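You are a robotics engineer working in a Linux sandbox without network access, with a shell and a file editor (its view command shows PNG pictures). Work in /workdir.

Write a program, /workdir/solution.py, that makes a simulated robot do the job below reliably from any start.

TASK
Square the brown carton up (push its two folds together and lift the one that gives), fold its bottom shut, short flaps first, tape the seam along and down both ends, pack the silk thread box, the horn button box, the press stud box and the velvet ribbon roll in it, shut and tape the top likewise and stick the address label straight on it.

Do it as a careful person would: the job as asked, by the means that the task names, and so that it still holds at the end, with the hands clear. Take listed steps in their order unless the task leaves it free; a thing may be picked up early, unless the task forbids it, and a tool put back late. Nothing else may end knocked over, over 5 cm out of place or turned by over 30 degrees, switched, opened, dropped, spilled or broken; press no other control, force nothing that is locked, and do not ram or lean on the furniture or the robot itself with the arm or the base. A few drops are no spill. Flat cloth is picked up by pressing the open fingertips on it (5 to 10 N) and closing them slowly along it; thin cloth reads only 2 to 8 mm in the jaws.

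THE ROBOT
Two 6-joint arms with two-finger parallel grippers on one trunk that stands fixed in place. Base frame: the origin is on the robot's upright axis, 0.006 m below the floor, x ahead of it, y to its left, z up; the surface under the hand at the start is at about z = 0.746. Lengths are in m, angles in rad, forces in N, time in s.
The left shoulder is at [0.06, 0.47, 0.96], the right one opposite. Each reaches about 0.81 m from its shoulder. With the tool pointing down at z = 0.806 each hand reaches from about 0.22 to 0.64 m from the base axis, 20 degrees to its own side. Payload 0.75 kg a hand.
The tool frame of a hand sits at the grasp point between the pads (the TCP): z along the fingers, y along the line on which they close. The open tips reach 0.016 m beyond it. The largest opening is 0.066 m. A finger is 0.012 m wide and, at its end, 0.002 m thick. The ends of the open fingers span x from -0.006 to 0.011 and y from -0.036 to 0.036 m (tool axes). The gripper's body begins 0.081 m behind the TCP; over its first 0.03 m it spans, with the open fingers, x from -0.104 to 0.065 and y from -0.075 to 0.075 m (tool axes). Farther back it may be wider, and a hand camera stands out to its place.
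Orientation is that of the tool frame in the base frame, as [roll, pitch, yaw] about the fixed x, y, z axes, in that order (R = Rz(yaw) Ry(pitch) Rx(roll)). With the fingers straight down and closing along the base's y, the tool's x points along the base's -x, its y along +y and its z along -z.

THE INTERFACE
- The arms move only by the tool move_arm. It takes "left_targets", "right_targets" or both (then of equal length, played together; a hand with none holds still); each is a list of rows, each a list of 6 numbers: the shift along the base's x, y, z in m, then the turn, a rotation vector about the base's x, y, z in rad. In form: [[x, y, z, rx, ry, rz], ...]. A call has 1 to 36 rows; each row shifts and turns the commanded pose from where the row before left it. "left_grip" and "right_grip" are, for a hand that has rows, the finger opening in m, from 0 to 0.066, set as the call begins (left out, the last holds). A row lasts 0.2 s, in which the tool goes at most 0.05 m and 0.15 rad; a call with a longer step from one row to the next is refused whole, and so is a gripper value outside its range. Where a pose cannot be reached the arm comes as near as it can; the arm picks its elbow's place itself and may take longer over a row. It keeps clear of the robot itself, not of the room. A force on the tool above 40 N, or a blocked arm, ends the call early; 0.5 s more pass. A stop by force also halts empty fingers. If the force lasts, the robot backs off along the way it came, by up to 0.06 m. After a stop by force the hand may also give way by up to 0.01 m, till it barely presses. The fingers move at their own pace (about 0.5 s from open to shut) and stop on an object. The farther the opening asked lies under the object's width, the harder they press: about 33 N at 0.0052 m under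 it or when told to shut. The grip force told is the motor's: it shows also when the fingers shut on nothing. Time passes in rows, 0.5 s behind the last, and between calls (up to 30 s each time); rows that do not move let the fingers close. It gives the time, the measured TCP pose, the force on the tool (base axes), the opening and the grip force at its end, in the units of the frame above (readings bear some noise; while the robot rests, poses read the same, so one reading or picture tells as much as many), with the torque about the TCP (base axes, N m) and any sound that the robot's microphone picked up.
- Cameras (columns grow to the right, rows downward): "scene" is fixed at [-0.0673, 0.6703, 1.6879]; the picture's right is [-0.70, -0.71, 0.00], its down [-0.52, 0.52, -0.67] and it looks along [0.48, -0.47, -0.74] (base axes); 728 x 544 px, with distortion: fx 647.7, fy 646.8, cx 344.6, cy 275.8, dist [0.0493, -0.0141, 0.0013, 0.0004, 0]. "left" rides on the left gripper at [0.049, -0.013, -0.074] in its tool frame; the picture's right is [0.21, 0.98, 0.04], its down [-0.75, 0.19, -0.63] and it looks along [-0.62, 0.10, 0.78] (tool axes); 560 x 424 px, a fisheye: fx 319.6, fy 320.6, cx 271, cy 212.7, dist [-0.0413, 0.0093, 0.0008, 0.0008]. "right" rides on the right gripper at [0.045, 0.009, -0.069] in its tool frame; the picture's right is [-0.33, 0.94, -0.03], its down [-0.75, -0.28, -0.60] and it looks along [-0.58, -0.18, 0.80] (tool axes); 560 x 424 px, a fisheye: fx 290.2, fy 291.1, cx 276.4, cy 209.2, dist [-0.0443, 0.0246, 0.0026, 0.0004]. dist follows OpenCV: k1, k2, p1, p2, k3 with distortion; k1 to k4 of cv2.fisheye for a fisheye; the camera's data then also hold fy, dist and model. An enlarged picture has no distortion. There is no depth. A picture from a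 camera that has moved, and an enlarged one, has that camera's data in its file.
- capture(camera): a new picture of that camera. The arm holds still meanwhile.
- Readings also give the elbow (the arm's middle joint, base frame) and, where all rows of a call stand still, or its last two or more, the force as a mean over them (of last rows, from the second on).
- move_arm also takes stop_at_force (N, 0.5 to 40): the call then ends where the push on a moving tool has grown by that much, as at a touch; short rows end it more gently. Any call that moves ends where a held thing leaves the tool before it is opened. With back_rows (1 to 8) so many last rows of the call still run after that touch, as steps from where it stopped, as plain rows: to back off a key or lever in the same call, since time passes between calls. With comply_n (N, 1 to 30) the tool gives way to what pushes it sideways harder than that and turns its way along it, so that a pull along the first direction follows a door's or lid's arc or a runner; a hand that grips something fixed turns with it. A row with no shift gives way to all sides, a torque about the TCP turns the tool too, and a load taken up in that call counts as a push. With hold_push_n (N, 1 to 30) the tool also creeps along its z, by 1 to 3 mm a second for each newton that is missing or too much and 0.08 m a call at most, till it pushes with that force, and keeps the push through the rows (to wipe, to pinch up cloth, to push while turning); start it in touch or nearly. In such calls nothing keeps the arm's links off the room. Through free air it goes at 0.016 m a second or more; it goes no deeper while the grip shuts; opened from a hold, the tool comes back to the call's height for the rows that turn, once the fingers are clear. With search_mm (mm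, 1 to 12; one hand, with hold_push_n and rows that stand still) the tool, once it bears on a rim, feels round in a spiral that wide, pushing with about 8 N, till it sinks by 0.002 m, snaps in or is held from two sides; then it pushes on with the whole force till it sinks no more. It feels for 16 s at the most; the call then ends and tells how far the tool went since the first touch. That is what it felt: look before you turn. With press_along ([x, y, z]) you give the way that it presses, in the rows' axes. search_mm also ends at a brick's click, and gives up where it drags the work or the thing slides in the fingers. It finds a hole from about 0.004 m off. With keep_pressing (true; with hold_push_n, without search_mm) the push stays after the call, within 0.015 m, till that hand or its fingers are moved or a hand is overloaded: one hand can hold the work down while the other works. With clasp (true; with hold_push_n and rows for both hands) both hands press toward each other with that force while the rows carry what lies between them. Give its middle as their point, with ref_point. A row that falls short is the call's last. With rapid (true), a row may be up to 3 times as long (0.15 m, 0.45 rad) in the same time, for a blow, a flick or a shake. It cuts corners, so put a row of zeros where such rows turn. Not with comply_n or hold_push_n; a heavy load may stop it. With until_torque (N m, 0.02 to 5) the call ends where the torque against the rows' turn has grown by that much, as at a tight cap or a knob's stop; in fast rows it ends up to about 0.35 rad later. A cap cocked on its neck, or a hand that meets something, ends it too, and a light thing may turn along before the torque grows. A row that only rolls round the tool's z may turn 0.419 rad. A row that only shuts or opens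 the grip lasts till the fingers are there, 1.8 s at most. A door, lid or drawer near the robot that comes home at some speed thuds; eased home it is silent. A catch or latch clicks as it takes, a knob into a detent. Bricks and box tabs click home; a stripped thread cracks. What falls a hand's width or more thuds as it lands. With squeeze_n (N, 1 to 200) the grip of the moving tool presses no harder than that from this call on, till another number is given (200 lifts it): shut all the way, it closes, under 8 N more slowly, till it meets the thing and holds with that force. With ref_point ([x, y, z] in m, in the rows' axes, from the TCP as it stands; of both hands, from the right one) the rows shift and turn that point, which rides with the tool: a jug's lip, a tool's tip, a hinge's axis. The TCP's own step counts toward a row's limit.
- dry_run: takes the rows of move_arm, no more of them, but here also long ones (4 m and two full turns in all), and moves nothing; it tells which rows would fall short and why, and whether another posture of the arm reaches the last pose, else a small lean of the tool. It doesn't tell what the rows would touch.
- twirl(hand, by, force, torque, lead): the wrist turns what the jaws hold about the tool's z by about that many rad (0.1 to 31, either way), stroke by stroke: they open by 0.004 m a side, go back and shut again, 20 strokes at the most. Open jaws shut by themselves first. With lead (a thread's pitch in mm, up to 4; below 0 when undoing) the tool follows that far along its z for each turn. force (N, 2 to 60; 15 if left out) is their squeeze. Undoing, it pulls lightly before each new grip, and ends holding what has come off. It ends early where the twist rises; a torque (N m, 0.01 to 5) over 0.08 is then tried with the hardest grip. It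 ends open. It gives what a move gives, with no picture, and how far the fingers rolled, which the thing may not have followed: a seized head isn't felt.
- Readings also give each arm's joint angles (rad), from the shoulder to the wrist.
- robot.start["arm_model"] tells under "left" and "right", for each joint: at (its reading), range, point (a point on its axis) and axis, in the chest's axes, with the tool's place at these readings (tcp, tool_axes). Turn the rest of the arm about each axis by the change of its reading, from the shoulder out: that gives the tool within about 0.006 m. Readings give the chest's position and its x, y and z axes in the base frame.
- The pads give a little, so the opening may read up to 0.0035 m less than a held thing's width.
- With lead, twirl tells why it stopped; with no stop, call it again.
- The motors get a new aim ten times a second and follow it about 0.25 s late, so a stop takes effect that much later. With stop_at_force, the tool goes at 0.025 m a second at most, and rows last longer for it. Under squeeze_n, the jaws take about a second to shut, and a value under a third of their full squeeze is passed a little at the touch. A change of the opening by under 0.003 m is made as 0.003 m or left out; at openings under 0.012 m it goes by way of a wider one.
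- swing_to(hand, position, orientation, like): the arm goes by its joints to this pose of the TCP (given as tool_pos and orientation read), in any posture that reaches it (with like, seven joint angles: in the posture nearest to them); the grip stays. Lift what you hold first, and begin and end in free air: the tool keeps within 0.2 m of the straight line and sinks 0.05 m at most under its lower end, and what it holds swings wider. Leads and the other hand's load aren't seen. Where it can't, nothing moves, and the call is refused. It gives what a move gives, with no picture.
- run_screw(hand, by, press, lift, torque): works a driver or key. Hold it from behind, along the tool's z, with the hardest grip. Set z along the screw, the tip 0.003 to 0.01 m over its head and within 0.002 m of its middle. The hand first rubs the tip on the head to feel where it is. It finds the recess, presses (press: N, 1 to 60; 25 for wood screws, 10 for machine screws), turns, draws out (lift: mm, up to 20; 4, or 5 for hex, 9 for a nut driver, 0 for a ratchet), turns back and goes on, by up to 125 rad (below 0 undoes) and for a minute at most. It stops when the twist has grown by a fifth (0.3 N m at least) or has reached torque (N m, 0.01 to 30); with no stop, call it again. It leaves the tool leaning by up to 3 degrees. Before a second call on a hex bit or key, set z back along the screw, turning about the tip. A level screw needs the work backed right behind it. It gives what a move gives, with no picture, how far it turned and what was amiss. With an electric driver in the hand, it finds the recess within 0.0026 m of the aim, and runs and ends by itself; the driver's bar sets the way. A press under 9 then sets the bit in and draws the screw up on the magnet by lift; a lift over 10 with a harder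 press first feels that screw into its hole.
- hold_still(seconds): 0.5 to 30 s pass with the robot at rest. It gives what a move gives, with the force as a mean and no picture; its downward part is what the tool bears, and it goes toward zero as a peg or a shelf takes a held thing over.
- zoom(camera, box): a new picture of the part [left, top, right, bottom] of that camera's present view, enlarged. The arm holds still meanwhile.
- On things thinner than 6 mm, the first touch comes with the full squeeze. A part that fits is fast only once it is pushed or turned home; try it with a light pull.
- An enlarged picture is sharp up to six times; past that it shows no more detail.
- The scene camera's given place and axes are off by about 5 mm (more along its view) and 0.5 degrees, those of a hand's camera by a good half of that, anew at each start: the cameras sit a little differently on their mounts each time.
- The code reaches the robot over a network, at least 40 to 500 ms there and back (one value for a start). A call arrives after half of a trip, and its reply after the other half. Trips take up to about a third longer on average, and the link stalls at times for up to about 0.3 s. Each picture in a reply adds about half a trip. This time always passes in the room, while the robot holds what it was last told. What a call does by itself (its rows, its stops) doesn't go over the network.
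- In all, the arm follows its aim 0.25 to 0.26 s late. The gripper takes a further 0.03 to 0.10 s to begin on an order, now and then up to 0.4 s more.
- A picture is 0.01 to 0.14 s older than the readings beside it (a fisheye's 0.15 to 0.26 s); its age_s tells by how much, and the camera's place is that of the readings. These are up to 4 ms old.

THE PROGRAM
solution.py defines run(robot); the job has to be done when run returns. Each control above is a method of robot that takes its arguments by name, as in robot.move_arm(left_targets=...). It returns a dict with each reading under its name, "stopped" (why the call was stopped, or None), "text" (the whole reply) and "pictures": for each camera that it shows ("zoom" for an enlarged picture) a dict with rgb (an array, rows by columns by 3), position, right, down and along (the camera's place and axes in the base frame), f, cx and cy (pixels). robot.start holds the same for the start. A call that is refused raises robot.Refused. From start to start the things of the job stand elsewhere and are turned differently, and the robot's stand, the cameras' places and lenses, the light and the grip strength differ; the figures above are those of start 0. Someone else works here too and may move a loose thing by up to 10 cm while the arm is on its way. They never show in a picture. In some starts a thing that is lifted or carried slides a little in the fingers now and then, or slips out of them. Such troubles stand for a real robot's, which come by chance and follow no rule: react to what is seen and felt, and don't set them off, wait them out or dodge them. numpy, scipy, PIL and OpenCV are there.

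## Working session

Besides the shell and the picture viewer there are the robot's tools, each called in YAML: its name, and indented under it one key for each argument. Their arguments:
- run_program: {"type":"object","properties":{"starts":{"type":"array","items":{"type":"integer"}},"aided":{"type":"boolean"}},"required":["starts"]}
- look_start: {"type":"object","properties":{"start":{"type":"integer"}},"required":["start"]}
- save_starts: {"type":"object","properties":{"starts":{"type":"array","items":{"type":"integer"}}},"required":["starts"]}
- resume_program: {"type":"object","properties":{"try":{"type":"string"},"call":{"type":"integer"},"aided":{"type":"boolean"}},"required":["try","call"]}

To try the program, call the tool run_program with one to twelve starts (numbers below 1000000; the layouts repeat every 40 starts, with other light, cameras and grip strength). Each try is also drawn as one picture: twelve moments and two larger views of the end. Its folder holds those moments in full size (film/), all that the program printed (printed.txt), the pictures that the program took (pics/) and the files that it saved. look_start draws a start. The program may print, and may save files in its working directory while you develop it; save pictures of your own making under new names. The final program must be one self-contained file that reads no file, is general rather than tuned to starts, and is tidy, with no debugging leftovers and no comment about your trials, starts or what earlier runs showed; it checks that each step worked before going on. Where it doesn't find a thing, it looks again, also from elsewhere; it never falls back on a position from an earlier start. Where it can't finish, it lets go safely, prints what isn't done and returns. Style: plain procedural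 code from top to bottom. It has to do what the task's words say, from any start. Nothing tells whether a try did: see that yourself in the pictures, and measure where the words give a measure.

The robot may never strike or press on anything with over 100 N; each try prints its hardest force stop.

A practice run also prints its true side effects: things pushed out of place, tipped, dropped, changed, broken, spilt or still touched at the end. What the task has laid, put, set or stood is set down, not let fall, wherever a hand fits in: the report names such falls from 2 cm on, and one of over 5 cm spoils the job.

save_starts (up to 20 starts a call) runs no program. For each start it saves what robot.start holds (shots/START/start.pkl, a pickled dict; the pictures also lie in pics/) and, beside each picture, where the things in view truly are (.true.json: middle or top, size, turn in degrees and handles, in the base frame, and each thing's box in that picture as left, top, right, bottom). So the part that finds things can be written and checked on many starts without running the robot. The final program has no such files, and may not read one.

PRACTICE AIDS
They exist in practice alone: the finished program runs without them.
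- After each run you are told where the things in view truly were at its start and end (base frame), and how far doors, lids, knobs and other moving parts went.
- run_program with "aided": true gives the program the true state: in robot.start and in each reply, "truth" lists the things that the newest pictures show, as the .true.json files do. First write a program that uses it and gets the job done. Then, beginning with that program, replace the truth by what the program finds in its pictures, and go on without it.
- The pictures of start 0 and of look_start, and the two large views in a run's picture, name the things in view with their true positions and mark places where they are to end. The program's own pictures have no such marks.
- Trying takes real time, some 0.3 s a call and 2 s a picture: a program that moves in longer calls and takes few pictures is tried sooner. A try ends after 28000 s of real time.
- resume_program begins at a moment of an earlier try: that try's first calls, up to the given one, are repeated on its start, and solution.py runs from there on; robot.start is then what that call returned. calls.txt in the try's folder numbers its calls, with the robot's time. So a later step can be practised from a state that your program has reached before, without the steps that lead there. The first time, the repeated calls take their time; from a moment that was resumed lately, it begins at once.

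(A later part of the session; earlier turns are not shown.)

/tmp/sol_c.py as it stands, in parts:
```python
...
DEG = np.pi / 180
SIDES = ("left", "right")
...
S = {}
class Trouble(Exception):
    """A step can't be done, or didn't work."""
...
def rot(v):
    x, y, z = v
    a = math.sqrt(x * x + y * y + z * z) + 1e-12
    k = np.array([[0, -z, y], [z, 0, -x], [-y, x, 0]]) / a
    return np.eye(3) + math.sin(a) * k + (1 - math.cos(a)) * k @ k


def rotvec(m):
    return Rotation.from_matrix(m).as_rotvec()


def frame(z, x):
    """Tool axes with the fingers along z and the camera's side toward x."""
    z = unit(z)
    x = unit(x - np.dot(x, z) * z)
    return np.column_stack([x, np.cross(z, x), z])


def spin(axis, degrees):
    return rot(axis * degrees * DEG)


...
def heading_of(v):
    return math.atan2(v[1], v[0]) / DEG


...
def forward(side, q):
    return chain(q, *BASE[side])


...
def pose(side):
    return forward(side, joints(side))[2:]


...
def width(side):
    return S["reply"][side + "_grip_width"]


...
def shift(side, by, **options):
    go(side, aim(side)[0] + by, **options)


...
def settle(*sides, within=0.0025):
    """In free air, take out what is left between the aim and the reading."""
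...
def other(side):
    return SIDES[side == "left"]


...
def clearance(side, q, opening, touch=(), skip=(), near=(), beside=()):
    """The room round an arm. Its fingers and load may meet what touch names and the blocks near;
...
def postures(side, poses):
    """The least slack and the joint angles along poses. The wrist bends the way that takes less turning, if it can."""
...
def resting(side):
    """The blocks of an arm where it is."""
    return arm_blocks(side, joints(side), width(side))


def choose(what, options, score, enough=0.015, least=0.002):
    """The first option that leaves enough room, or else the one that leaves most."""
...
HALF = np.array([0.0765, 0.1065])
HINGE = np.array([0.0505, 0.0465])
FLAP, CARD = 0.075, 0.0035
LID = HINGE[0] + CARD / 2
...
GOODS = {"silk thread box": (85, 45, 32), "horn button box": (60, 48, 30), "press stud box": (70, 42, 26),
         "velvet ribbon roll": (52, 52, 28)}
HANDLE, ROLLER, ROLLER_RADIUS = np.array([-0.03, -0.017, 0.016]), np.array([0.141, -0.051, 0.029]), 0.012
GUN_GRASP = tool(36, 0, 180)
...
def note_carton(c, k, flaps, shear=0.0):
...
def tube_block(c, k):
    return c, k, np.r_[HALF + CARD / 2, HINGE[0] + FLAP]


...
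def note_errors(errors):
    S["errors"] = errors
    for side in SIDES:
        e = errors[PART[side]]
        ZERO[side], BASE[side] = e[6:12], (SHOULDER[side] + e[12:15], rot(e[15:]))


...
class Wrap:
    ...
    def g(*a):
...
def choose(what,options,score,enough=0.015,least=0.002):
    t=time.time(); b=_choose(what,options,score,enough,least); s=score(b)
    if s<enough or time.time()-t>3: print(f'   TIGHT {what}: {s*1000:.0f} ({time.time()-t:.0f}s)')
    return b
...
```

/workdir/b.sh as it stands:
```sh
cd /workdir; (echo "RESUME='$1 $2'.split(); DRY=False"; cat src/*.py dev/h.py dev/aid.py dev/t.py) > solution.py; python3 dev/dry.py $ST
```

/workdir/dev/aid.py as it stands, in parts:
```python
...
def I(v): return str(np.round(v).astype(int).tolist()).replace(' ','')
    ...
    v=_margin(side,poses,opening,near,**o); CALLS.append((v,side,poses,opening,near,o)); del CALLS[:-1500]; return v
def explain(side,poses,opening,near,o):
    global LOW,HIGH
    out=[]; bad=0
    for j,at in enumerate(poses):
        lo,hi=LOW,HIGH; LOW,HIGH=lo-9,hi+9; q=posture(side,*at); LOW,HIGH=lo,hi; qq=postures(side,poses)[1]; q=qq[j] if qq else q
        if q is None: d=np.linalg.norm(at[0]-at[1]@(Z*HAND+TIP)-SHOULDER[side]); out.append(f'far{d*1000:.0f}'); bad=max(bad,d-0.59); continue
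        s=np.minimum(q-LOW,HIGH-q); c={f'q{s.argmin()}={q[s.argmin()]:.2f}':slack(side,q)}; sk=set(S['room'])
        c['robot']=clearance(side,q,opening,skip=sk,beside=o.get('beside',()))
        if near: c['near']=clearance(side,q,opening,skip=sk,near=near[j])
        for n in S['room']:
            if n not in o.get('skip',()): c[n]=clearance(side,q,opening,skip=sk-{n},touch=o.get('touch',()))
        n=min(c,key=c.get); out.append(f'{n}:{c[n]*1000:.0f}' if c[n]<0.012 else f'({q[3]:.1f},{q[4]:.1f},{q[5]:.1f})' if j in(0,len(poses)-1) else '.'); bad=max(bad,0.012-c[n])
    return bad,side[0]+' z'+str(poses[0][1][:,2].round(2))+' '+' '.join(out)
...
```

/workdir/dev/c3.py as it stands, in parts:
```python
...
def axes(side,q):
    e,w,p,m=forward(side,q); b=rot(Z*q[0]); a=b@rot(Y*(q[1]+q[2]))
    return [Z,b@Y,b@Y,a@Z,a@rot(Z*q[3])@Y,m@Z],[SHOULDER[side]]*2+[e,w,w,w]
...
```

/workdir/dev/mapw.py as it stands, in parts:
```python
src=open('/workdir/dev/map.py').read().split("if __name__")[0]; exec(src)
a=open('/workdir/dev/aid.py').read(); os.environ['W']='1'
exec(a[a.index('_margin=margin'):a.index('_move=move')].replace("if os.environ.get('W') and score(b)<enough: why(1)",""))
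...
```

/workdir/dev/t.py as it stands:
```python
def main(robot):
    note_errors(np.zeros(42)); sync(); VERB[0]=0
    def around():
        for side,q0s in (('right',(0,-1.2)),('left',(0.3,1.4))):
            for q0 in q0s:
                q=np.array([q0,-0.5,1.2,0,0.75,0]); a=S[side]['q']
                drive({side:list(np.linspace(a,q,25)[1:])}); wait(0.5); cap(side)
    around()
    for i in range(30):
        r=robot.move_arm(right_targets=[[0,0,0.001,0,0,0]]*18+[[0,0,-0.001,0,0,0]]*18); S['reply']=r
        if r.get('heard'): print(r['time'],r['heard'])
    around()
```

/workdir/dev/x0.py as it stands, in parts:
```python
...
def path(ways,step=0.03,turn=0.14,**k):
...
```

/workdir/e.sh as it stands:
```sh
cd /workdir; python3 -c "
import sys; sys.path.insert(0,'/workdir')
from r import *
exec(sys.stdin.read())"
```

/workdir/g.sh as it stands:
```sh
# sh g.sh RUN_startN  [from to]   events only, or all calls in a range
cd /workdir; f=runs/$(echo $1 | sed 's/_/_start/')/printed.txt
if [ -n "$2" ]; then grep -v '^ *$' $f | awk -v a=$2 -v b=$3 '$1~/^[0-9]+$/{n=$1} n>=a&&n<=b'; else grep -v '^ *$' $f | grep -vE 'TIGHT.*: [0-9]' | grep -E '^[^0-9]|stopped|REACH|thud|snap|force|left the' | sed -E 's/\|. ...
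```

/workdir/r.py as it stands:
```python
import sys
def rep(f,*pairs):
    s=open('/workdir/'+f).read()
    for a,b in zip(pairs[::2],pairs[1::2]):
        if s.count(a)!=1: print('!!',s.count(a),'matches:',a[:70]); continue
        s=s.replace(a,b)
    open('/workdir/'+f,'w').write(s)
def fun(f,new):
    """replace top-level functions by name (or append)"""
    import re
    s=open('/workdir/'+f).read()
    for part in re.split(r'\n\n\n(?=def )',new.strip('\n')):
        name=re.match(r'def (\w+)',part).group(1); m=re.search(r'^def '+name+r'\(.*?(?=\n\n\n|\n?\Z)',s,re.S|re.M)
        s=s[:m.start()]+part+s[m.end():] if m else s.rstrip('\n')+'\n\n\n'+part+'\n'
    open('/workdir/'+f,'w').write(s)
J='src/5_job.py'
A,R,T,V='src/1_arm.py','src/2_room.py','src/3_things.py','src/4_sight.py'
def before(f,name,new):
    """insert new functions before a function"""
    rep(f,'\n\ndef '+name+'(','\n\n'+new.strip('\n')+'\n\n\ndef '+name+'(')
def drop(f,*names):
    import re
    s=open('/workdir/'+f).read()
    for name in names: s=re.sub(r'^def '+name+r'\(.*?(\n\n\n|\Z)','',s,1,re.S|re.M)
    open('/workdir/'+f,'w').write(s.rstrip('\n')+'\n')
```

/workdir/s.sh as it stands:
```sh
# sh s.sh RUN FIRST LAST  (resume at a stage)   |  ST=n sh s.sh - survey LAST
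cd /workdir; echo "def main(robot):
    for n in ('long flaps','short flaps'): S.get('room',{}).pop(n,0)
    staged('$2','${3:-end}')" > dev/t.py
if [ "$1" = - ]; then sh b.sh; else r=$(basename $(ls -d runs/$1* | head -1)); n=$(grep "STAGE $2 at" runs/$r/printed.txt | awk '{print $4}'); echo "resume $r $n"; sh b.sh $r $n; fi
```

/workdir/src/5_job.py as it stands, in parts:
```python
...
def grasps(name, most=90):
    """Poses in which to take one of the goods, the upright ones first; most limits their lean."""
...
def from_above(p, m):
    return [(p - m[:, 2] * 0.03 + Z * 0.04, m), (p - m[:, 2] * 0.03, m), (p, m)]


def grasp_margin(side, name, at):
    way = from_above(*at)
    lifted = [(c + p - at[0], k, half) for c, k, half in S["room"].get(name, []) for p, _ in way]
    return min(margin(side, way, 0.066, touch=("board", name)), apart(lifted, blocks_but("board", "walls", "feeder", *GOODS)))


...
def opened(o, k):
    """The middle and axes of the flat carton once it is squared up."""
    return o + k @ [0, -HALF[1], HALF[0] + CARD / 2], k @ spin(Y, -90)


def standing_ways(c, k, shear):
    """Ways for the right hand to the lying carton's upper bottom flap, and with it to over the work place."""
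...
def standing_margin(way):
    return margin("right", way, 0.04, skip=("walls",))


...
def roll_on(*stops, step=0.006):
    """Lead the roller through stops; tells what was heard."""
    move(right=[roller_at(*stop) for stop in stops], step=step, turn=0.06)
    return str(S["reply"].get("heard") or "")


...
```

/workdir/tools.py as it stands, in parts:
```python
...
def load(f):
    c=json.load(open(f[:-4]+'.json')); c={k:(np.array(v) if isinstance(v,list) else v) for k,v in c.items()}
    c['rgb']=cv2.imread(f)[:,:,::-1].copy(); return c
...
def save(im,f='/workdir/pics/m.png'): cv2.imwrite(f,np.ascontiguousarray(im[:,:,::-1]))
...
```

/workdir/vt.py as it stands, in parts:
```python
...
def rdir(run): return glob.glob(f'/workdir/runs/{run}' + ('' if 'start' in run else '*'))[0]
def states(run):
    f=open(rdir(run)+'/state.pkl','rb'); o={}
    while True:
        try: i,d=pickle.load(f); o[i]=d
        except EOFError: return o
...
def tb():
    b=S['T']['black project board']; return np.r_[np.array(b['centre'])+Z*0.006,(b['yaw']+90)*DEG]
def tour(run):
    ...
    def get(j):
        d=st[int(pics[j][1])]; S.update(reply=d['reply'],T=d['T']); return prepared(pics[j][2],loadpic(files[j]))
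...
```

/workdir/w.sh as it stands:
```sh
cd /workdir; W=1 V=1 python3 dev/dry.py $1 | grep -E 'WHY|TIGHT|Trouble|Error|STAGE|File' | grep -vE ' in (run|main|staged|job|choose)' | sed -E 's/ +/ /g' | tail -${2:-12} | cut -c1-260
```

```bash
cd /workdir && cat > /tmp/t1.py <<'EOF'
exec(open('/workdir/vt.py').read())
for run,a,b in (('102_start11',296,309),('102_start8',358,366),('102_start18',267,273),('101_start14',300,315)):
    st=states(run); print(run)
    for n in range(a,b):
        S.update(st[n]); note_errors(S['errors']); c,k=S['carton']; T=S['T']; g=T['red tape gun']; w=np.array(T['brown carton right wall']['centre'])
        p,m=pose('right'); G=m@S['roller'][1]
        r=((p+m@S['roller'][0]-c)@k-Z*LID)*1000
        if r[1]<-130 or r[2]>0: continue
        o=f"{n} r{np.round(r).astype(int)} ctr{np.round((g['centre']-w)@k*1000).astype(int)} lean_read{math.degrees(math.asin(G[:,0]@k[:,1])):.1f}"
        if 'handles' in g: h=(np.array(g['handles'][0])-g['centre'])@k; lean=math.atan2(-h[1],h[2])+math.atan2(17,94); o+=f" lean{math.degrees(lean):.1f} gap{-(((g['centre']-w)@k)[1]*1000+141*math.sin(lean)+51*math.cos(lean))-13.75:.1f}"
        print(o,'yaw',g['yaw'],'tilt',g['tilt'],'W',T['brown carton left wall']['now'],[round(T[f'brown carton {x} bottom flap']['now']) for x in('back','left','front','right')],S['reply'].get('heard') or '')
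EOF
python3 /tmp/t1.py | sed -E 's/\[ */[/g; s/ +/ /g'; python3 - <<'EOF'
from PIL import Image
im=Image.open('/workdir/runs/102_start16/pics/050_right.png').crop((50,260,500,424)).resize((900,328))
im2=Image.open('/workdir/runs/102_start16/pics/000_scene.png').crop((230,140,430,230)).resize((900,405),Image.LANCZOS)
o=Image.new('RGB',(900,733)); o.paste(im,(0,0)); o.paste(im2,(0,328)); o.save('/workdir/pics/m.png')
EOF
ls runs/102_start11/v*roller* runs/102_start11/v*gun*
```

```text
102_start11
299 r[0 -115 -42] ctr[1 -62 144] lean_read-0.7 lean-1.5 gap0.7 yaw -93.0 tilt 89 W 90.8 [90, 90, 90, 90] 
300 r[0 -113 -41] ctr[0 -61 142] lean_read-1.0 lean-1.5 gap0.0 yaw -81.0 tilt 89 W 90.8 [90, 90, 90, 90] 
301 r[-2 -112 -42] ctr[0 -61 140] lean_read-1.3 lean-1.5 gap0.0 yaw -81.0 tilt 89 W 90.8 [90, 90, 90, 90] 
302 r[-3 -110 -42] ctr[0 -58 139] lean_read-1.7 lean-2.1 gap-1.4 yaw -82.0 tilt 89 W 90.8 [90, 90, 90, 90] 
303 r[-3 -109 -41] ctr[0 -57 138] lean_read-2.2 lean-3.1 gap0.6 yaw -73.0 tilt 89 W 90.8 [90, 90, 90, 90] 
304 r[-3 -107 -40] ctr[0 -56 139] lean_read-2.4 lean-4.0 gap1.2 yaw -65.0 tilt 89 W 90.8 [90, 90, 90, 90] 
305 r[-3 -105 -40] ctr[0 -53 139] lean_read-2.7 lean-4.1 gap-1.2 yaw -62.0 tilt 89 W 90.8 [90, 90, 90, 90] 
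306 r[-3 -102 -41] ctr[1 -52 138] lean_read-3.0 lean-5.3 gap0.2 yaw -59.0 tilt 89 W 90.8 [90, 90, 90, 90] 
307 r[-4 -99 -42] ctr[1 -50 137] lean_read-3.1 lean-5.9 gap0.4 yaw -58.0 tilt 89 W 90.8 [90, 90, 90, 90] 
308 r[-3 -97 -41] ctr[1 -48 136] lean_read-3.5 lean-7.5 gap1.7 yaw -56.0 tilt 89 W 90.8 [90, 90, 90, 90] 
102_start8
360 r[0 -121 -44] ctr[-2 -62 150] lean_read-1.3 lean-1.3 gap0.3 yaw 3.0 tilt 91 W 88.9 [90, 90, 90, 90] 
361 r[-2 -119 -45] ctr[-3 -59 150] lean_read-1.5 lean-1.7 gap-1.3 yaw -19.0 tilt 91 W 88.9 [90, 90, 90, 90] 
362 r[-2 -117 -44] ctr[-3 -57 151] lean_read-1.9 lean-3.4 gap0.7 yaw -27.0 tilt 91 W 88.9 [90, 90, 90, 90] 
363 r[-2 -115 -44] ctr[-4 -54 151] lean_read-2.2 lean-4.0 gap-0.6 yaw -31.0 tilt 91 W 88.9 [90, 90, 90, 90] 
364 r[-2 -113 -43] ctr[-4 -53 152] lean_read-2.4 lean-4.8 gap0.1 yaw -35.0 tilt 91 W 88.9 [90, 90, 90, 90] rip
365 r[-4 -103 -17] ctr[-3 -44 179] lean_read-2.2 lean-7.9 gap-0.5 yaw -38.0 tilt 92 W 88.9 [90, 90, 90, 90] rip
102_start18
268 r[-2 -121 -43] ctr[-4 -64 150] lean_read-1.3 lean-0.8 gap1.0 yaw -83.0 tilt 90 W 90.4 [90, 90, 90, 90] 
269 r[-2 -120 -43] ctr[-4 -61 151] lean_read-2.0 lean-1.4 gap-0.4 yaw -56.0 tilt 90 W 90.4 [90, 90, 90, 90] 
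270 r[-3 -118 -44] ctr[-5 -58 151] lean_read-2.3 lean-2.2 gap-1.1 yaw -55.0 tilt 90 W 90.4 [90, 90, 90, 90] 
271 r[-3 -116 -42] ctr[-6 -56 152] lean_read-2.5 lean-3.2 gap-0.7 yaw -48.0 tilt 90 W 90.4 [90, 90, 90, 90] rip
272 r[-6 -105 -15] ctr[-5 -46 179] lean_read-2.2 lean-4.0 gap-8.7 yaw -51.0 tilt 90 W 90.4 [90, 90, 90, 90] rip
101_start14
304 r[-2 -120 -49] ctr[-2 -62 144] lean_read-1.4 lean-1.4 gap1.1 yaw -75.0 tilt 90 W 90.1 [90, 90, 90, 90] 
305 r[-1 -118 -48] ctr[-3 -60 144] lean_read-1.8 lean-1.4 gap-0.9 yaw -59.0 tilt 90 W 90.1 [90, 90, 90, 90] 
306 r[-1 -116 -49] ctr[-3 -58 144] lean_read-2.1 lean-2.7 gap0.2 yaw -56.0 tilt 90 W 90.1 [90, 90, 90, 90] 
307 r[-3 -113 -49] ctr[-3 -57 144] lean_read-2.3 lean-3.8 gap1.4 yaw -59.0 tilt 90 W 90.1 [90, 90, 90, 90] 
308 r[-2 -112 -47] ctr[-3 -54 144] lean_read-2.8 lean-3.6 gap-1.7 yaw -57.0 tilt 90 W 90.1 [90, 90, 90, 90] 
309 r[-3 -111 -47] ctr[-2 -52 145] lean_read-3.3 lean-5.0 gap0.0 yaw -57.0 tilt 90 W 90.1 [90, 90, 90, 90] 
310 r[-3 -107 -49] ctr[-2 -50 144] lean_read-3.3 lean-5.9 gap-0.3 yaw -56.0 tilt 90 W 90.1 [90, 90, 90, 90] 
311 r[-2 -104 -48] ctr[-3 -47 144] lean_read-3.5 lean-7.2 gap0.1 yaw -55.0 tilt 90 W 90.1 [90, 90, 90, 90] 
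312 r[-3 -101 -47] ctr[-3 -44 144] lean_read-3.7 lean-8.0 gap-0.7 yaw -54.0 tilt 90 W 90.1 [90, 90, 90, 90] 
313 r[-2 -98 -47] ctr[-1 -42 145] lean_read-3.9 lean-9.2 gap-0.0 yaw -54.0 tilt 90 W 90.1 [90, 90, 90, 90] 
314 r[-2 -97 -47] ctr[-1 -42 145] lean_read-3.8 lean-9.2 gap-0.0 yaw -55.0 tilt 90 W 90.1 [90, 90, 90, 90] 
runs/102_start11/v101_gun.jpg
runs/102_start11/v283_gun.jpg
runs/102_start11/v294_roller.jpg
runs/102_start11/v314_roller.jpg
runs/102_start11/v361_gun.jpg
runs/102_start11/v371_roller.jpg
runs/102_start11/v390_roller.jpg
runs/102_start11/v437_gun.jpg
runs/102_start11/v447_roller.jpg
```

```bash
cd /workdir && for r in 102_start11 101_start14 101_start0 102_start8; do echo $r; grep -hE 'roller q|survey q| survey ' runs/$r/printed.txt | sed -E 's/\|.*//' | head -4; done; C=150 sh g.sh 102_11 286 299;  C=150 sh g.sh 102_11 460 470
```

```text
102_start11
STAGE survey at 0
   roller q0.56/88 [0,0,0] [2,1,2] slip [-1,-2,0] 
   roller q0.74/113 [5,1,0] [-4,5,2] slip [0,-11,0] 
   roller q0.61/88 [-2,-1,-1] [6,-1,0] slip [0,-2,-1] 
101_start14
STAGE survey at 0
   roller q0.78/58 [2,0,-1] [-3,-3,-1] slip [0,0,0] 
   roller q0.83/125 [0,-1,0] [-2,-1,-3] slip [0,-1,0] 
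   roller q0.75/60 [2,0,0] [-2,-2,0] slip [0,-4,0] 
101_start0
STAGE survey at 0
   roller q0.59/87 [0,-1,-1] [1,-4,0] slip [0,0,0] 
   roller q0.64/143 [0,0,0] [0,1,-1] slip [0,-1,0] 
   roller q0.60/82 [-3,0,0] [3,-2,1] slip [0,-8,0] 
102_start8
STAGE survey at 0
   roller q0.66/69 [-5,1,0] [3,-2,-2] slip [0,-5,-1] 
   roller q0.74/39 [-2,-1,-1] [1,-6,-3] slip [0,-8,0] 
   roller q0.68/67 [1,1,0] [-1,-1,-2] slip [0,-5,-1] 
286 R[447 -648 767] e[1 0 1] F[1 -2 3] g50.0 | W91 c[350,-222,879] y-50 FT=5 
287 R[446 -648 766] e[0 0 0] F[0 0 6] g21.8 | W91 c[351,-222,879] y-50 FT=5 
289 R[397 -623 931] e[1 2 -3] F[-10 2 -6] g21.8 
290 R[396 -624 978] e[0 1 -6] F[1 1 -7] g21.8 | W91 c[350,-222,879] y-50 FT=5 
291 R[541 -315 1061] e[-2 1 -8] F[-9 -2 -6] g21.8 | W91 c[350,-222,880] y-50 FT=5 
 roller q0.56/88 [0,0,0] [2,1,2] slip [-1,-2,0] 
295 L[355 -104 935] e[1 -12 47] 5d F[1 -4 24] g66.0 
296 R[528 -296 1043] e[1 0 -11] F[11 1 -3] g21.8 
297 R[527 -295 1051] e[0 1 -3] F[9 2 -4] g21.8 
298 R[527 -296 1054] e[0 0 1] F[11 2 -3] g21.8 
299 R[513 -279 1055] e[1 0 -1] F[10 1 -3] g21.8 | W91 c[349,-221,880] y-50 FT=5 
460 R[488 -255 1064] e[6 -8 -2] 3d F[13 -2 -1] g21.9 | W89 c[334,-207,883] y-51 t89 
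462 R[446 -279 1127] e[1 -4 -6] 2d F[2 1 -10] g21.9 | W89 c[343,-213,879] y-51 
Trouble: stopped in row 12 (right hand): the held thing left the tool; the commanded pose is now the measured one
463 R[396 -623 992] e[0 0 0] F[0 0 -1] stopped in row 12 (right hand): the held thing left the tool; the commanded pose is now the measured one heard:
465 R[395 -624 992] e[0 -1 0] F[-1 0 -1] 
467 L[336 -82 963] e[-2 0 -8] F[4 -9 -2] g66.0 | W89 c[343,-213,879] y-51 BB=52 FB=53 LB=88 RB=88 
468 L[336 -81 962] e[-1 1 -8] F[4 -8 -3] g66.0 
469 R[395 -624 992] e[0 0 0] F[1 0 3] 
470 R[238 -314 1089] e[0 -1 -2] F[3 1 -4] g65.8 
```

```bash
cd /workdir && cat > dev/inhand.py <<'EOF'
exec(open('/workdir/vt.py').read())
run=sys.argv[1].replace('_','_start'); st=states(run); last=None
for n in range(int(sys.argv[2]),int(sys.argv[3])+1):
    S.update(st[n]); note_errors(S['errors']); g=S['T']['red tape gun']; p,m=pose('right')
    sk=S['board'][0]-np.array(S['T']['black project board']['centre'])-Z*0.006
    G=m@GUN_GRASP.T
    o=f"ctr{np.round(((g['centre']+sk-p)@G+HANDLE-Z*.029)*1000).astype(int)}"
    if 'handles' in g: o+=f" h{np.round(((g['handles'][0]+sk-p)@G+HANDLE-[-.094,-.017,.029])*1000).astype(int)}"
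    o+=f" w{width('right')*1000:.1f} f{S['reply']['right_grasp_force']:.0f} at{np.round(np.array(g['centre'])*1000).astype(int)} t{g['tilt']} {S['reply'].get('heard') or ''}"
    if g['centre']!=last: print(n,round(S['reply']['time']),' '.join(o.split()))
    last=g['centre']
EOF
python3 dev/inhand.py 102_11 440 470; python3 dev/inhand.py 101_11 326 335; sed -n 462,464p runs/102_start11/calls.txt
```

```text
440 960 ctr[-1 1 -1] h[-1 1 -1] w21.8 f33 at[ 479 -622 781] t0
441 968 ctr[-1 1 0] h[ 0 0 -2] w21.8 f33 at[ 417 -593 910] t61
442 968 ctr[-1 -1 1] h[ 0 0 -2] w21.8 f33 at[ 413 -593 913] t64
443 975 ctr[-1 0 0] h[-1 1 -3] w21.8 f33 at[ 372 -629 960] t64
444 978 ctr[ 6 -1 -1] h[ 6 -1 2] w21.8 f32 at[ 536 -330 1027] t91
445 979 ctr[ 6 -1 0] h[ 7 -1 2] w21.8 f34 at[ 537 -330 1028] t91
449 981 ctr[ 5 -1 -1] h[5 0 2] w21.8 f33 at[ 521 -310 1015] t88
450 982 ctr[ 6 -1 -1] h[ 6 -1 2] w21.8 f33 at[ 521 -312 1025] t89
451 984 ctr[6 0 0] h[6 0 2] w21.8 f33 at[ 509 -297 1027] t89
452 984 ctr[ 6 -1 -1] h[7 0 2] w21.8 f33 at[ 507 -295 1028] t89
453 985 ctr[ 7 -1 0] h[ 7 -1 2] w21.8 f33 at[ 505 -294 1028] t89
454 986 ctr[ 6 0 -1] h[ 6 -1 2] w21.8 f33 at[ 503 -292 1029] t89
455 987 ctr[5 0 0] h[ 6 -1 3] w21.8 f33 at[ 501 -290 1030] t89
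456 988 ctr[6 1 0] h[ 7 -2 2] w21.8 f34 at[ 500 -288 1030] t89
457 988 ctr[6 1 0] h[ 7 -1 3] w21.8 f33 at[ 498 -286 1031] t89
458 989 ctr[5 0 0] h[ 7 -3 2] w21.8 f33 at[ 496 -283 1032] t89
459 990 ctr[ 6 1 -1] h[ 7 -3 2] w21.9 f33 at[ 495 -281 1032] t89
460 991 ctr[5 1 0] h[ 7 -4 3] w21.9 f33 at[ 493 -279 1032] t89
461 993 ctr[5 2 0] h[ 7 -4 2] w21.9 f33 at[ 493 -279 1033] t89
462 995 ctr[7 0 0] h[ 7 -2 3] w21.9 f33 at[ 449 -301 1093] t89
467 1006 ctr[ 108 -20 -177] h[ 179 3 -269] w0.0 f24 at[ 488 -649 801] t90
326 695 ctr[ 1 -1 -3] h[ 3 -6 7] w21.9 f33 at[ 512 -302 1021] t89
327 696 ctr[ 2 1 -3] h[ 4 -5 7] w22.1 f33 at[ 510 -300 1023] t89
328 697 ctr[ 2 0 -3] h[ 5 -7 7] w22.3 f33 at[ 508 -298 1024] t89
329 698 ctr[ 1 1 -3] h[ 4 -6 7] w22.3 f32 at[ 508 -297 1024] t89
330 701 ctr[ 2 1 -4] h[ 5 -7 8] w22.4 f33 at[ 471 -320 1088] t90
462 995.0 s move_arm
463 998.7 s move_arm
464 1000.3 s hold_still
```

```bash
cd /workdir && cat > dev/drops.py <<'EOF'
exec(open('/workdir/vt.py').read())
import re
for run in sorted(sum((glob.glob('/workdir/runs/'+a.replace('_','_start')) for a in sys.argv[1:]),[])):
    run=os.path.basename(run); ns=[int(l.split()[0]) for l in open(rdir(run)+'/printed.txt') if l[0].isdigit() and 'left the tool' in l]
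    if not ns: continue
    st=states(run)
    for n in ns:
        try:
            d=st[n-1]; side='left' if '(left' in st[n]['reply']['stopped'] else 'right'; load=d['load'][side]; name={'gun':'red tape gun','carton':'brown carton'}.get(load,load)
            m=n-1
            while m in st and st[m]['load'][side]: m-=1
            a=d['T'].get(name); b=next((st[j]['T'][name] for j in range(n+2,n+25) if j in st and st[j]['T'][name]['centre']!=st[n]['T'][name]['centre']),st[n]['T'][name])
            print(run,n,str(load)[:5],f"held {st[n]['reply']['time']-st[m+1]['reply']['time']:.0f}s tool z+{(st[n]['reply'][side+'_tool_pos'][2]-d['board'][0][2])*1000:.0f} ends tilt{b['tilt']} yaw{b['yaw']}",np.round((b['centre']-d['board'][0])@d['board'][1]*1000).astype(int))
        except Exception as e: print(run,n,repr(e)[:30])
EOF
python3 dev/drops.py '08*' '09*' '10*'
```

```text
094_start0 281 silk  held 3s tool z+88 ends tilt0 yaw91.0 [-149  200   20]
094_start3 135 silk  held 2s tool z+94 ends tilt0 yaw-147.0 [-121  251   18]
096_start12 610 gun held 12s tool z+222 ends tilt0 yaw-154.0 [ 190 -329   31]
096_start3 135 silk  held 3s tool z+108 ends tilt0 yaw-149.0 [-123  251   17]
097_start12 497 silk  held 3s tool z+108 ends tilt0 yaw40.0 [-138  249   88]
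097_start3 298 gun held 89s tool z+207 ends tilt0 yaw59.0 [ 103 -339   31]
099_start1 609 gun held 96s tool z+222 ends tilt91 yaw100.0 [ 103 -144  381]
099_start2 470 press held 3s tool z+96 ends tilt0 yaw178.0 [-150  173   15]
100_start4 542 velve held 14s tool z+22 ends tilt0 yaw-71.0 [-181  329   94]
101_start11 331 gun held 41s tool z+295 ends tilt90 yaw-51.0 [ -7 -17 338]
101_start14 544 gun held 64s tool z+63 ends tilt0 yaw1.0 [  12 -309   30]
101_start8 503 carto held 6s tool z+247 ends tilt180 yaw-94.0 [-63  83 156]
101_start9 615 horn  held 2s tool z+93 ends tilt0 yaw90.0 [-146  162   89]
102_start11 463 gun held 39s tool z+260 ends tilt90 yaw158.0 [  26 -342   51]
```

```bash
cd /workdir && cat dev/dry.py; cat vt.py | head -40; C=150 sh g.sh 102_17 | sed -n '/STAGE square/,$p' | head -30
```

```text
import sys,os,io,contextlib,json,glob
os.chdir('/tmp'); G={}; exec(compile(open(os.environ.get('SOL','/workdir/solution.py')).read(),'/workdir/solution.py','exec'),G); globals().update(G)
class Fake:
    class Refused(Exception): pass
    def __init__(s,start):
        if RESUME:
            f=open(f'/workdir/runs/{RESUME[0]}/state.pkl','rb')
            while True:
                i,d=pickle.load(f)
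                if i==int(RESUME[1]): break
            s.start=d.get('reply',d.get('r'))
        else:
            n=start; start%=20; s.start=pickle.load(open(f'/workdir/shots/{start}/start.pkl','rb')); s.start['truth']=sum([(lambda t:t if isinstance(t,list) else t['things'])(json.load(open(f))) for f in glob.glob(f'/workdir/shots/{start}/pics/*.true.json')],[])
            if n>=100:
                g=G['RNG']=np.random.default_rng(n); b=[dict(t) for t in s.start['truth'] if 'board' in t['name']][0]; yaw=g.uniform(-15,15); R=spin(Z,yaw-90-b['yaw'])
                o=np.array([g.uniform(.405,.515)+.001*yaw,-.205+.004*yaw+g.uniform(-.12,.1),g.uniform(.736,.755)]); print('LAYOUT',I(o*1000),round(yaw))
                for t in s.start['truth']:
                    if 'centre' in t: t['centre']=list(o+R@(np.array(t['centre'])-b['centre']))
                    if 'yaw' in t: t['yaw']+=yaw-90-b['yaw']
                    if 'foot_top_z' in t: t['foot_top_z']=[z+o[2]-b['centre'][2] for z in t['foot_top_z']]
        s.r=dict(s.start,stopped=None,text=''); s.cmd={}
    def put(s,h,p,m,near):
        s.cmd[h]=p,m; s.r[h+'_tool_pos']=p; s.r[h+'_orientation']=Rotation.from_matrix(m).as_euler('xyz')
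        lo,hi=G['LOW'],G['HIGH']; G['LOW'],G['HIGH']=lo-1,hi+1; b0=BASE[h]; BASE[h]=SHOULDER[h],np.eye(3); q=posture(h,p+m@TIP,m,np.sign(near[4])); BASE[h]=b0; G['LOW'],G['HIGH']=lo,hi
        if q is not None: s.r[h+'_joint angles']=np.insert(q*MIRROR[h],2,0)
    def move_arm(s,**k):
        s.r=dict(s.r)
        for h in SIDES:
            if h+'_targets' in k:
                p,m=s.cmd.get(h,(S[h]['sent'][0]-S[h]['sent'][1]@TIP,S[h]['sent'][1]))
                for r in k[h+'_targets']: p=p+r[:3]; m=rot(r[3:])@m
                s.put(h,p,m,sys._getframe(2).f_locals['arms'][h]['q']); n=len(k[h+'_targets'])
                if h+'_grip' in k:
                    w=0.003; tip=p+m@TIP
                    if 'gun' in S and np.linalg.norm(tip-gun_way(S['gun'],0)[-1][0])<0.03: w=0.0216
                    for g in GOODS:
                        if g in S.get('room',{}) and distance(tip[None],S['room'][g])<0: w=2*S['room'][g][0][2][1]
                    s.r[h+'_grip_width']=max(w,k[h+'_grip'])
        s.r['time']+=0.2*n+0.8; f=sys._getframe(5); s.r['heard']='rip' if f.f_code.co_name=='roll_wall' and f.f_locals.get('depth',0)>=24 else ''
        return s.r
    def swing_to(s,hand,position,orientation,like):
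        s.r=dict(s.r); s.put(hand,np.array(position),Rotation.from_euler('xyz',orientation).as_matrix(),np.delete(like,2)*MIRROR[hand]); return s.r
    def __getattr__(s,k): return lambda **kw:s.r
o=io.StringIO(); G['DRY']=True; G['lead']=lambda *a:np.zeros(6)
with contextlib.redirect_stdout(o): run(Fake(int(sys.argv[1]) if len(sys.argv)>1 else 7))
t=o.getvalue().strip().split('\n'); print('\n'.join(l[:200] for l in (t if os.environ.get('V') else [l for l in t[-12:] if 'File' not in l or ' in ' in l and not any(w in l for w in (' run',' main',' staged',' job',' choose'))] if any('Trouble' in l or 'Error' in l for l in t) else t[-1:]) if '^^' not in l))
import pickle,glob,sys,json,time,os
for _f in sorted(glob.glob('/workdir/src/*.py')): exec(compile(open(_f).read(),_f,'exec'))
np.set_printoptions(precision=2,suppress=True,linewidth=200)
def rdir(run): return glob.glob(f'/workdir/runs/{run}' + ('' if 'start' in run else '*'))[0]
def states(run):
    f=open(rdir(run)+'/state.pkl','rb'); o={}
    while True:
        try: i,d=pickle.load(f); o[i]=d
        except EOFError: return o
def loadpic(f):
    c=json.load(open(f[:-4]+'.json')); c={k:(np.array(v) if isinstance(v,list) else v) for k,v in c.items()}
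    c['rgb']=cv2.imread(f)[:,:,::-1].copy(); return c
def draw(views,scale=1,col=(0,255,0),ims=None):
    out=[]
    for i,(c,e,b) in enumerate(views):
        im=ims[i] if ims else cv2.resize((255*(c['rgb']/255.)**0.7).astype(np.uint8),None,fx=scale,fy=scale)
        s=in_view(c,e[:,0],b)
        for u in (project(c,e[s,0])+0.5)*scale-0.5: cv2.circle(im,tuple(np.rint(u*16).astype(int).tolist()),14,col,-1,cv2.LINE_AA,4)
        out.append(im)
    return out
def tile(ims,cols=3,w=None):
    w=w or ims[0].shape[1]; ims=[cv2.resize(i,(w,round(i.shape[0]*w/i.shape[1])),interpolation=cv2.INTER_AREA) for i in ims]; h=max(i.shape[0] for i in ims)
    o=np.zeros((h*-(-len(ims)//cols),w*cols,3),np.uint8)
    for j,i in enumerate(ims): o[j//cols*h:j//cols*h+i.shape[0],j%cols*w:(j%cols+1)*w]=i
    cv2.imwrite('/workdir/pics/m.png',o[:,:,::-1])
def shot(s):
    r=pickle.load(open(f'/workdir/shots/{s}/start.pkl','rb')); T={}
    for f in glob.glob(f'/workdir/shots/{s}/pics/*.true.json'):
        t=json.load(open(f)); T.update({x['name']:x for x in (t if isinstance(t,list) else t['things'])})
    S.update(reply=r,T=T,held={h:[] for h in SIDES}); note_errors(np.zeros(42))
    return [prepared(n,p) for n,p in r['pictures'].items()]
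def tb():
    b=S['T']['black project board']; return np.r_[np.array(b['centre'])+Z*0.006,(b['yaw']+90)*DEG]
def tour(run):
    st=states(run); pics=[l.split() for l in open(rdir(run)+'/printed.txt') if l.startswith('PIC')]
    files=[f for f in sorted(glob.glob(rdir(run)+'/pics/*.png')) if '000_' not in f and 'scene' not in f][-len(pics):]
    def get(j):
        d=st[int(pics[j][1])]; S.update(reply=d['reply'],T=d['T']); return prepared(pics[j][2],loadpic(files[j]))
    return get
def ortho(c,o,m,xr,yr,z,res=0.5):
STAGE square at 120
 flat q0.83/308 [-1,0,0] 
 ASIDE silk 
 good q0.70/215 silk [0,0,1] 0 [0,0,0] t 0 
 SLIDE [-49,30,0] -8
 flat q0.80/296 [-1,0,0] miss [2,2,0] 3 
 SLIDE [-2,-1,0] -3
 flat q0.79/303 [-1,-1,0] miss [-4,1,0] 1 
 flat q0.75/283 [-1,-1,0] 
 lying q0.57/856 [-1,0,0] 2 
STAGE stand at 179
 lying q0.58/855 [-1,0,0] 2 
Trouble: there is no room to stand the carton up
 lying q0.57/855 [-1,0,0] 2 
Trouble: there is no room to stand the carton up
 lying q0.58/854 [-1,0,0] 2 
Trouble: there is no room to stand the carton up
 lying q0.58/853 [-1,0,0] 2 
Trouble: there is no room to stand the carton up
GAVE UP stand
END 219 410
```

```bash
cd /workdir && cat > dev/ex.py <<'EOF'
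exec(open('/workdir/vt.py').read())
_t=open('/workdir/dev/aid.py').read(); exec(_t[_t.index('def explain'):_t.index('def why')])
def at(run,n):
    S.update(states(run.replace('_','_start'))[n]); note_errors(S['errors'])
def ex(side,poses,opening=0.0,near=None,**o): return explain(side,poses,opening,near,o)[1]
EOF
cat > /tmp/t1.py <<'EOF'
exec(open('/workdir/dev/ex.py').read())
at('102_17',160); print(S['flat'][0]*1000,heading_of(S['flat'][1][:,0]),[round(standing_margin(w)*1000) for w in standing_ways(*opened(*S['flat']),0)])
at('102_17',186); print(S['flat'][0]*1000,heading_of(S['flat'][1][:,0]),S['place'][0])
for w in list(standing_ways(*opened(*S['flat']),2))[:8]: print(round(standing_margin(w)*1000),ex('right',w,0.04,skip=('walls',)))
at('102_19',562); n='velvet ribbon roll'; o,b=S['board']; print((S['room'][n][0][0]-o)@b*1000)
for side in SIDES: print(side,sorted([round(grasp_margin(side,n,a)*1000) for a in grasps(n)])[-5:])
a=max(grasps(n),key=lambda a:grasp_margin('left',n,a)); print(ex('left',from_above(*a),0.066,touch=('board',n)))
EOF
python3 /tmp/t1.py; sh g.sh 102_19 | grep -E 'velve|STAGE velvet'|head; sh g.sh 102_16 | sed -n '/STAGE silk/,/STAGE horn/p'
```

```text
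[406.83  87.95 755.5 ] 7.776707010174486 [-1000, -1000, -1000, -1000, 4, -1000, -1000, -1000, -1000, -1000, -1000, -1000, 4, -1000, -1000, -1000]
[397.76  83.51 756.24] 11.007975387033872 [ 0.42 -0.16  0.88]
-1000 r z[ 0.97  0.19 -0.16] (-1.6,1.3,0.9) . . . . . . . . . . far611 (-0.0,1.5,-1.4)
-1000 r z[ 0.97  0.19 -0.16] (-1.6,1.3,-2.2) . . . . q5=3.12:-14 . . . . . far611 (-0.0,1.5,1.7)
-1000 r z[ 0.89  0.43 -0.16] (-2.0,1.2,1.1) . . . . . . . . . . q2=0.27:-9 (0.2,1.5,-1.5)
-1000 r z[ 0.89  0.43 -0.16] (-2.0,1.2,-2.0) . . . . q5=3.07:-9 . . . . . q2=0.30:-5 (0.3,1.5,1.6)
-10 r z[ 0.75  0.65 -0.16] (0.7,-1.1,-1.8) . . . . q2=2.09:-3 . . . . . . (0.5,1.5,-1.7)
-10 r z[ 0.75  0.65 -0.16] (0.7,-1.1,1.3) . . . . q5=2.47:-4 . . . . . . (0.5,1.5,1.5)
-1000 r z[ 0.99 -0.07 -0.16] (-1.4,1.5,0.8) . . . . . . . . . . far616 (-0.3,1.6,-1.3)
-1000 r z[ 0.99 -0.07 -0.16] (-1.4,1.5,-2.4) . . . . q5=3.12:-14 . . . . . far616 (-0.3,1.6,1.8)
[ 10.18 319.65  15.38]
left [0, 0, 0, 1, 1]
right [-1000, -1000, -1000, -1000, -1000]
l z[ 0.71  0.05 -0.7 ] (-1.8,-0.7,0.3) . label:2
 good q0.94/46 velve [2,0,0] 0 [2,2,-1] t 0 
 ASIDE velve
 good q0.84/104 velve [2,1,0] 0 [2,2,-1] t 0 
STAGE velvet at 549
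 good q0.79/100 velve [2,-1,1] 0 [2,2,-1] t 0 
Trouble: there is no room to take the velvet ribbon roll
Trouble: there is no room to take the velvet ribbon roll
Trouble: there is no room to take the velvet ribbon roll
Trouble: there is no room to take the velvet ribbon roll
GAVE UP velvet
STAGE silk at 407
 carton q0.61/1063 [0,-1] 1 at [-3,-7] -2 sh 0 fl -33 -25 -33 -30 
 good q0.81/189 silk [1,-1,0] 0 [0,0,0] t 0 
 good q0.77/125 silk [0,-1,0] 0 [0,0,0] t 0 
Trouble: there is no room to take the silk thread box
 carton q0.60/1057 [0,-1] 1 at [-3,-7] -2 sh 0 fl -33 -25 -33 -32 
 good q0.72/181 silk [0,-2,0] 1 [1,1,1] t 0 
 good q0.74/172 silk [0,1,1] 0 [-1,0,0] t 0 
 carton q0.52/818 [1,0] 1 at [-3,-6] -2 sh 0 fl -32 -26 -30 -29(-32) 
STAGE horn at 482
```

```bash
cd /workdir && sh e.sh <<'EOF'
fun(J,'''
def roll_wall(end, first, last, lean):
    """Press the roller on an end wall till the tape is heard to take, and roll it on to another height.
    The gun gives way backward and downward, so the aim lies inside the wall and higher. Gives where it ends."""
    def pressed(depth):
        return end - math.copysign(depth, end), first + depth * (0.1 - 0.0055 * lean) + math.copysign(max(depth - 20, 0), last - first), lean

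    roll_on((end + math.copysign(14, end), *pressed(-14)[1:]), step=0.01)
    settle("right")
    for depth in range(8, 45, 4):
        if "rip" in roll_on(pressed(depth)):
            along, up = pressed(max(depth, 16) + 9)[0], pressed(depth + 4)[1]
            roll_on(pressed(depth + 4), (along, (3 * up + last) / 4, lean), (along, last, lean))
            return along
    raise Trouble("the tape doesn't take")


def standing_ways(c, k, shear, place):
    """Ways for the right hand to the lying carton's upper bottom flap, and with it to over a place."""
    goal, goal_axes = place
    turn = rotvec(goal_axes @ k.T)
    p = c + k @ [HALF[0] * math.cos(shear * DEG), 0, HINGE[0] + FLAP - 0.02]
    for pitch, yaw, sign in product((9, 18), (0, 15, 30, -15, 8, 22, 38), (1, -1)):
        z = k @ spin(X, yaw) @ spin(Y, pitch) @ -Z
        m = frame(z, sign * np.cross(z, Z))
        way = [(p - z * 0.045, m), (p, m)]
        for part in np.linspace(0, 1, 10):
            turned = rot(turn * part)
            middle = c + (goal - goal_axes[:, 1] * 0.03 - c) * part
            middle[2] = S["board"][0][2] + np.abs(turned @ k)[2] @ tube_block(c, k)[2] + 0.03
            way.append((middle + turned @ (p - c), turned @ frame(z * [1, 1, 0], m[:, 0])))
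        over, m = way[-1]
        yield way + [(over + goal_axes[:, 1] * 0.03 + Z * 0.005, spin(goal_axes[:, 1], -12) @ m)]
''')
rep(J,'return end - math.copysign(depth, end), first','return end - np.sign(end) * depth, first',
 'roll_on((end + math.copysign(14, end), *pressed(-14)[1:]), step=0.01)','roll_on(pressed(-14), step=0.01)',
 'standing_ways(*opened(*flat), 0)','standing_ways(*opened(*flat), 0, S["place"])',
 '''stand it on its top flaps at the work place.''','''stand it on its top flaps, at the work place or near it.''',
 '''    way = choose("stand the carton up", standing_ways(c, k, shear), standing_margin)
''','''    goal, axes = S["place"]
    places = ((goal - axes[:, 1] * back, axes @ spin(Z, turn)) for turn, back in product((0, -12, 12), (0, 0.025, 0.05)))
    way, place = choose("stand the carton up", ((way, place) for place in places for way in standing_ways(c, k, shear, place)),
                        lambda both: standing_margin(both[0]), 0.004)
''','note_carton(*S["place"], [0] * 4)','note_carton(*place, [0] * 4)','shift("right", S["place"][1][:, 1] * 0.03, step=0.005)','shift("right", place[1][:, 1] * 0.03, step=0.005)')
EOF
ST=12 sh s.sh - survey end | tail -3; for s in 106 117 111 126; do echo "== $s"; V=1 python3 dev/dry.py $s | grep LAYOUT & sh w.sh $s 7 | grep -v STAGE; wait; done
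```

```text
END 417 1140
== 106
LAYOUT [424,-240,745] 14
 WHY l z[-0.38 -0.22 -0.9 ] (-0.5,1.0,0.8) robot:-20 robot:-29
 WHY l z[-0.27 -0.03 -0.96] (-0.3,1.1,0.6) robot:-23 robot:-30
 File "/workdir/solution.py", line 2034, in pack
 File "/workdir/solution.py", line 2009, in fetch
 File "/workdir/solution.py", line 1332, in hand_over
 File "/workdir/solution.py", line 1263, in pick
Trouble: there is no room to take the horn button box
== 117
LAYOUT [434,-147,743] 11
 WHY l z[-0.53 0.48 -0.7 ] robot:7 robot:4 robot:-12
 WHY l z[-0.44 0.51 -0.74] robot:3 robot:1 robot:-12
 File "/workdir/solution.py", line 2034, in pack
 File "/workdir/solution.py", line 2009, in fetch
 File "/workdir/solution.py", line 1332, in hand_over
 File "/workdir/solution.py", line 1263, in pick
Trouble: there is no room to take the horn button box
== 111
LAYOUT [413,-255,749] -10
 TIGHT set the silk thread box down: 8 (4s)
 WHY l z[ 0.31 -0.21 -0.93] (-2.8,-0.8,-0.3) left flap:8 left flap:8
 TIGHT pack the silk thread box: 6 (0s)
 WHY r z[ 0.12 0.35 -0.93] (0.2,1.0,1.5) walls:11 walls:11 walls:6 walls:6
 File "/workdir/solution.py", line 2035, in pack
 File "/workdir/solution.py", line 499, in travel
Trouble: there is no room to move the right hand
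== 126
LAYOUT [494,-370,755] -15
 WHY l z[-0.15 -0.93 -0.34] robot:1 robot:1
 WHY l z[-0.15 -0.93 -0.34] robot:1 robot:1
 WHY l z[-0.15 -0.93 -0.34] robot:1 robot:1
 File "/workdir/solution.py", line 2216, in seal
 File "/workdir/solution.py", line 1891, in tape
 File "/workdir/solution.py", line 1701, in hold_down
Trouble: there is no room to hold the carton down
```

```bash
cd /workdir && cat > /tmp/t1.py <<'EOF'
exec(open('/workdir/vt.py').read())
rows=[]
for s in range(20):
    T={}
    for f in glob.glob(f'/workdir/shots/{s}/pics/*.true.json'):
        t=json.load(open(f)); T.update({x['name']:x for x in (t if isinstance(t,list) else t['things'])})
    b=T['black project board']; o=np.array(b['centre']); B=spin(Z,b['yaw']+90)
    rows.append((b['yaw']+90,s,np.round(o@B*1000).astype(int)[:2],round(min(T[g]['centre'][0] for g in GOODS if g in T)*1000)))
for r in sorted(rows,key=lambda r:r[0]): print(*r,end=' ; ')
for o,y in(([424,-240,745],14),([434,-147,743],11),([413,-255,749],-10),([494,-370,755],-15)): print(); print(np.round(np.array(o)@spin(Z,y)))
EOF
python3 /tmp/t1.py
```

```text
-15.0 13 [ 482 -290] 339 ; -13.0 15 [508 -59] 410 ; -12.0 6 [490 -47] 401 ; -11.0 1 [441 -74] 356 ; -10.0 12 [ 433 -134] 321 ; -6.0 7 [ 466 -130] 341 ; -5.0 4 [ 506 -240] 375 ; -5.0 14 [ 506 -288] 341 ; -3.0 9 [ 448 -130] 343 ; -3.0 11 [ 497 -279] 366 ; -1.0 10 [ 467 -186] 316 ; 0.0 0 [ 469 -283] 329 ; 0.0 2 [ 420 -164] 288 ; 1.0 18 [ 452 -234] 310 ; 2.0 3 [ 514 -252] 387 ; 2.0 16 [ 474 -153] 323 ; 7.0 8 [ 457 -256] 327 ; 12.0 5 [ 453 -191] 278 ; 13.0 19 [ 419 -223] 254 ; 14.0 17 [ 464 -224] 269 ; 
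[ 353. -335.  745.]

[ 398. -227.  743.]

[ 451. -179.  749.]

[ 573. -230.  755.]
```

```bash
cd /workdir && cat >> dev/aid.py <<'EOF'
_travel=travel
def travel(side,way,opening=None):
    if os.environ.get('TR'):
        q0=S[side]['q']; q1=(postures(side,way)[1] or postures(side,way[:1])[1] or [q0])[0]; w=max(width(side),opening or 0); b=resting(other(side))
        print('   TRAVEL',side,q0.round(2),q1.round(2),[round(clearance(side,q,w,beside=b)*1000) for q in(q0,q1)],I(forward(side,q0)[2]*1000),explain(side,[forward(side,q0)[2:]],w,None,dict(beside=b))[1][-20:])
    _travel(side,way,opening)
EOF
sh s.sh - survey end >/dev/null; TR=1 V=1 python3 dev/dry.py 111 | grep -E 'TRAVEL|Trouble' | tail -3; TR=1 V=1 python3 dev/dry.py 6 | grep -E 'TRAVEL|TIGHT move' | grep -B1 TIGHT | tail -8
```

```text
   TRAVEL right [ 1.23  0.9   0.88 -0.34  1.52 -0.73] [ 1.23  0.9   0.88 -0.34  1.52 -0.73] [18, 18] [307,7,839] .93] (-0.3,1.5,-0.7)
   TRAVEL right [ 1.23  0.9   0.88 -0.34  1.52 -0.73] [0.73 0.18 1.61 0.21 1.03 1.55] [18, 62] [307,7,839] .93] (-0.3,1.5,-0.7)
Trouble: there is no room to move the right hand
   TRAVEL right [ 1.24  0.93  0.85 -0.52  1.45 -1.36] [0.68 0.43 1.22 0.27 1.84 1.69] [18, 66] [345,19,845] .87] (-0.5,1.5,-1.4)
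   TIGHT move the right hand: -5 (1s)
--
   TRAVEL right [ 1.23  1.02  0.68 -0.51  1.58 -1.3 ] [ 0.8   0.17  1.61 -0.34  1.06 -1.24] [22, 66] [346,21,843] .87] (-0.5,1.6,-1.3)
   TIGHT move the right hand: -8 (1s)
```

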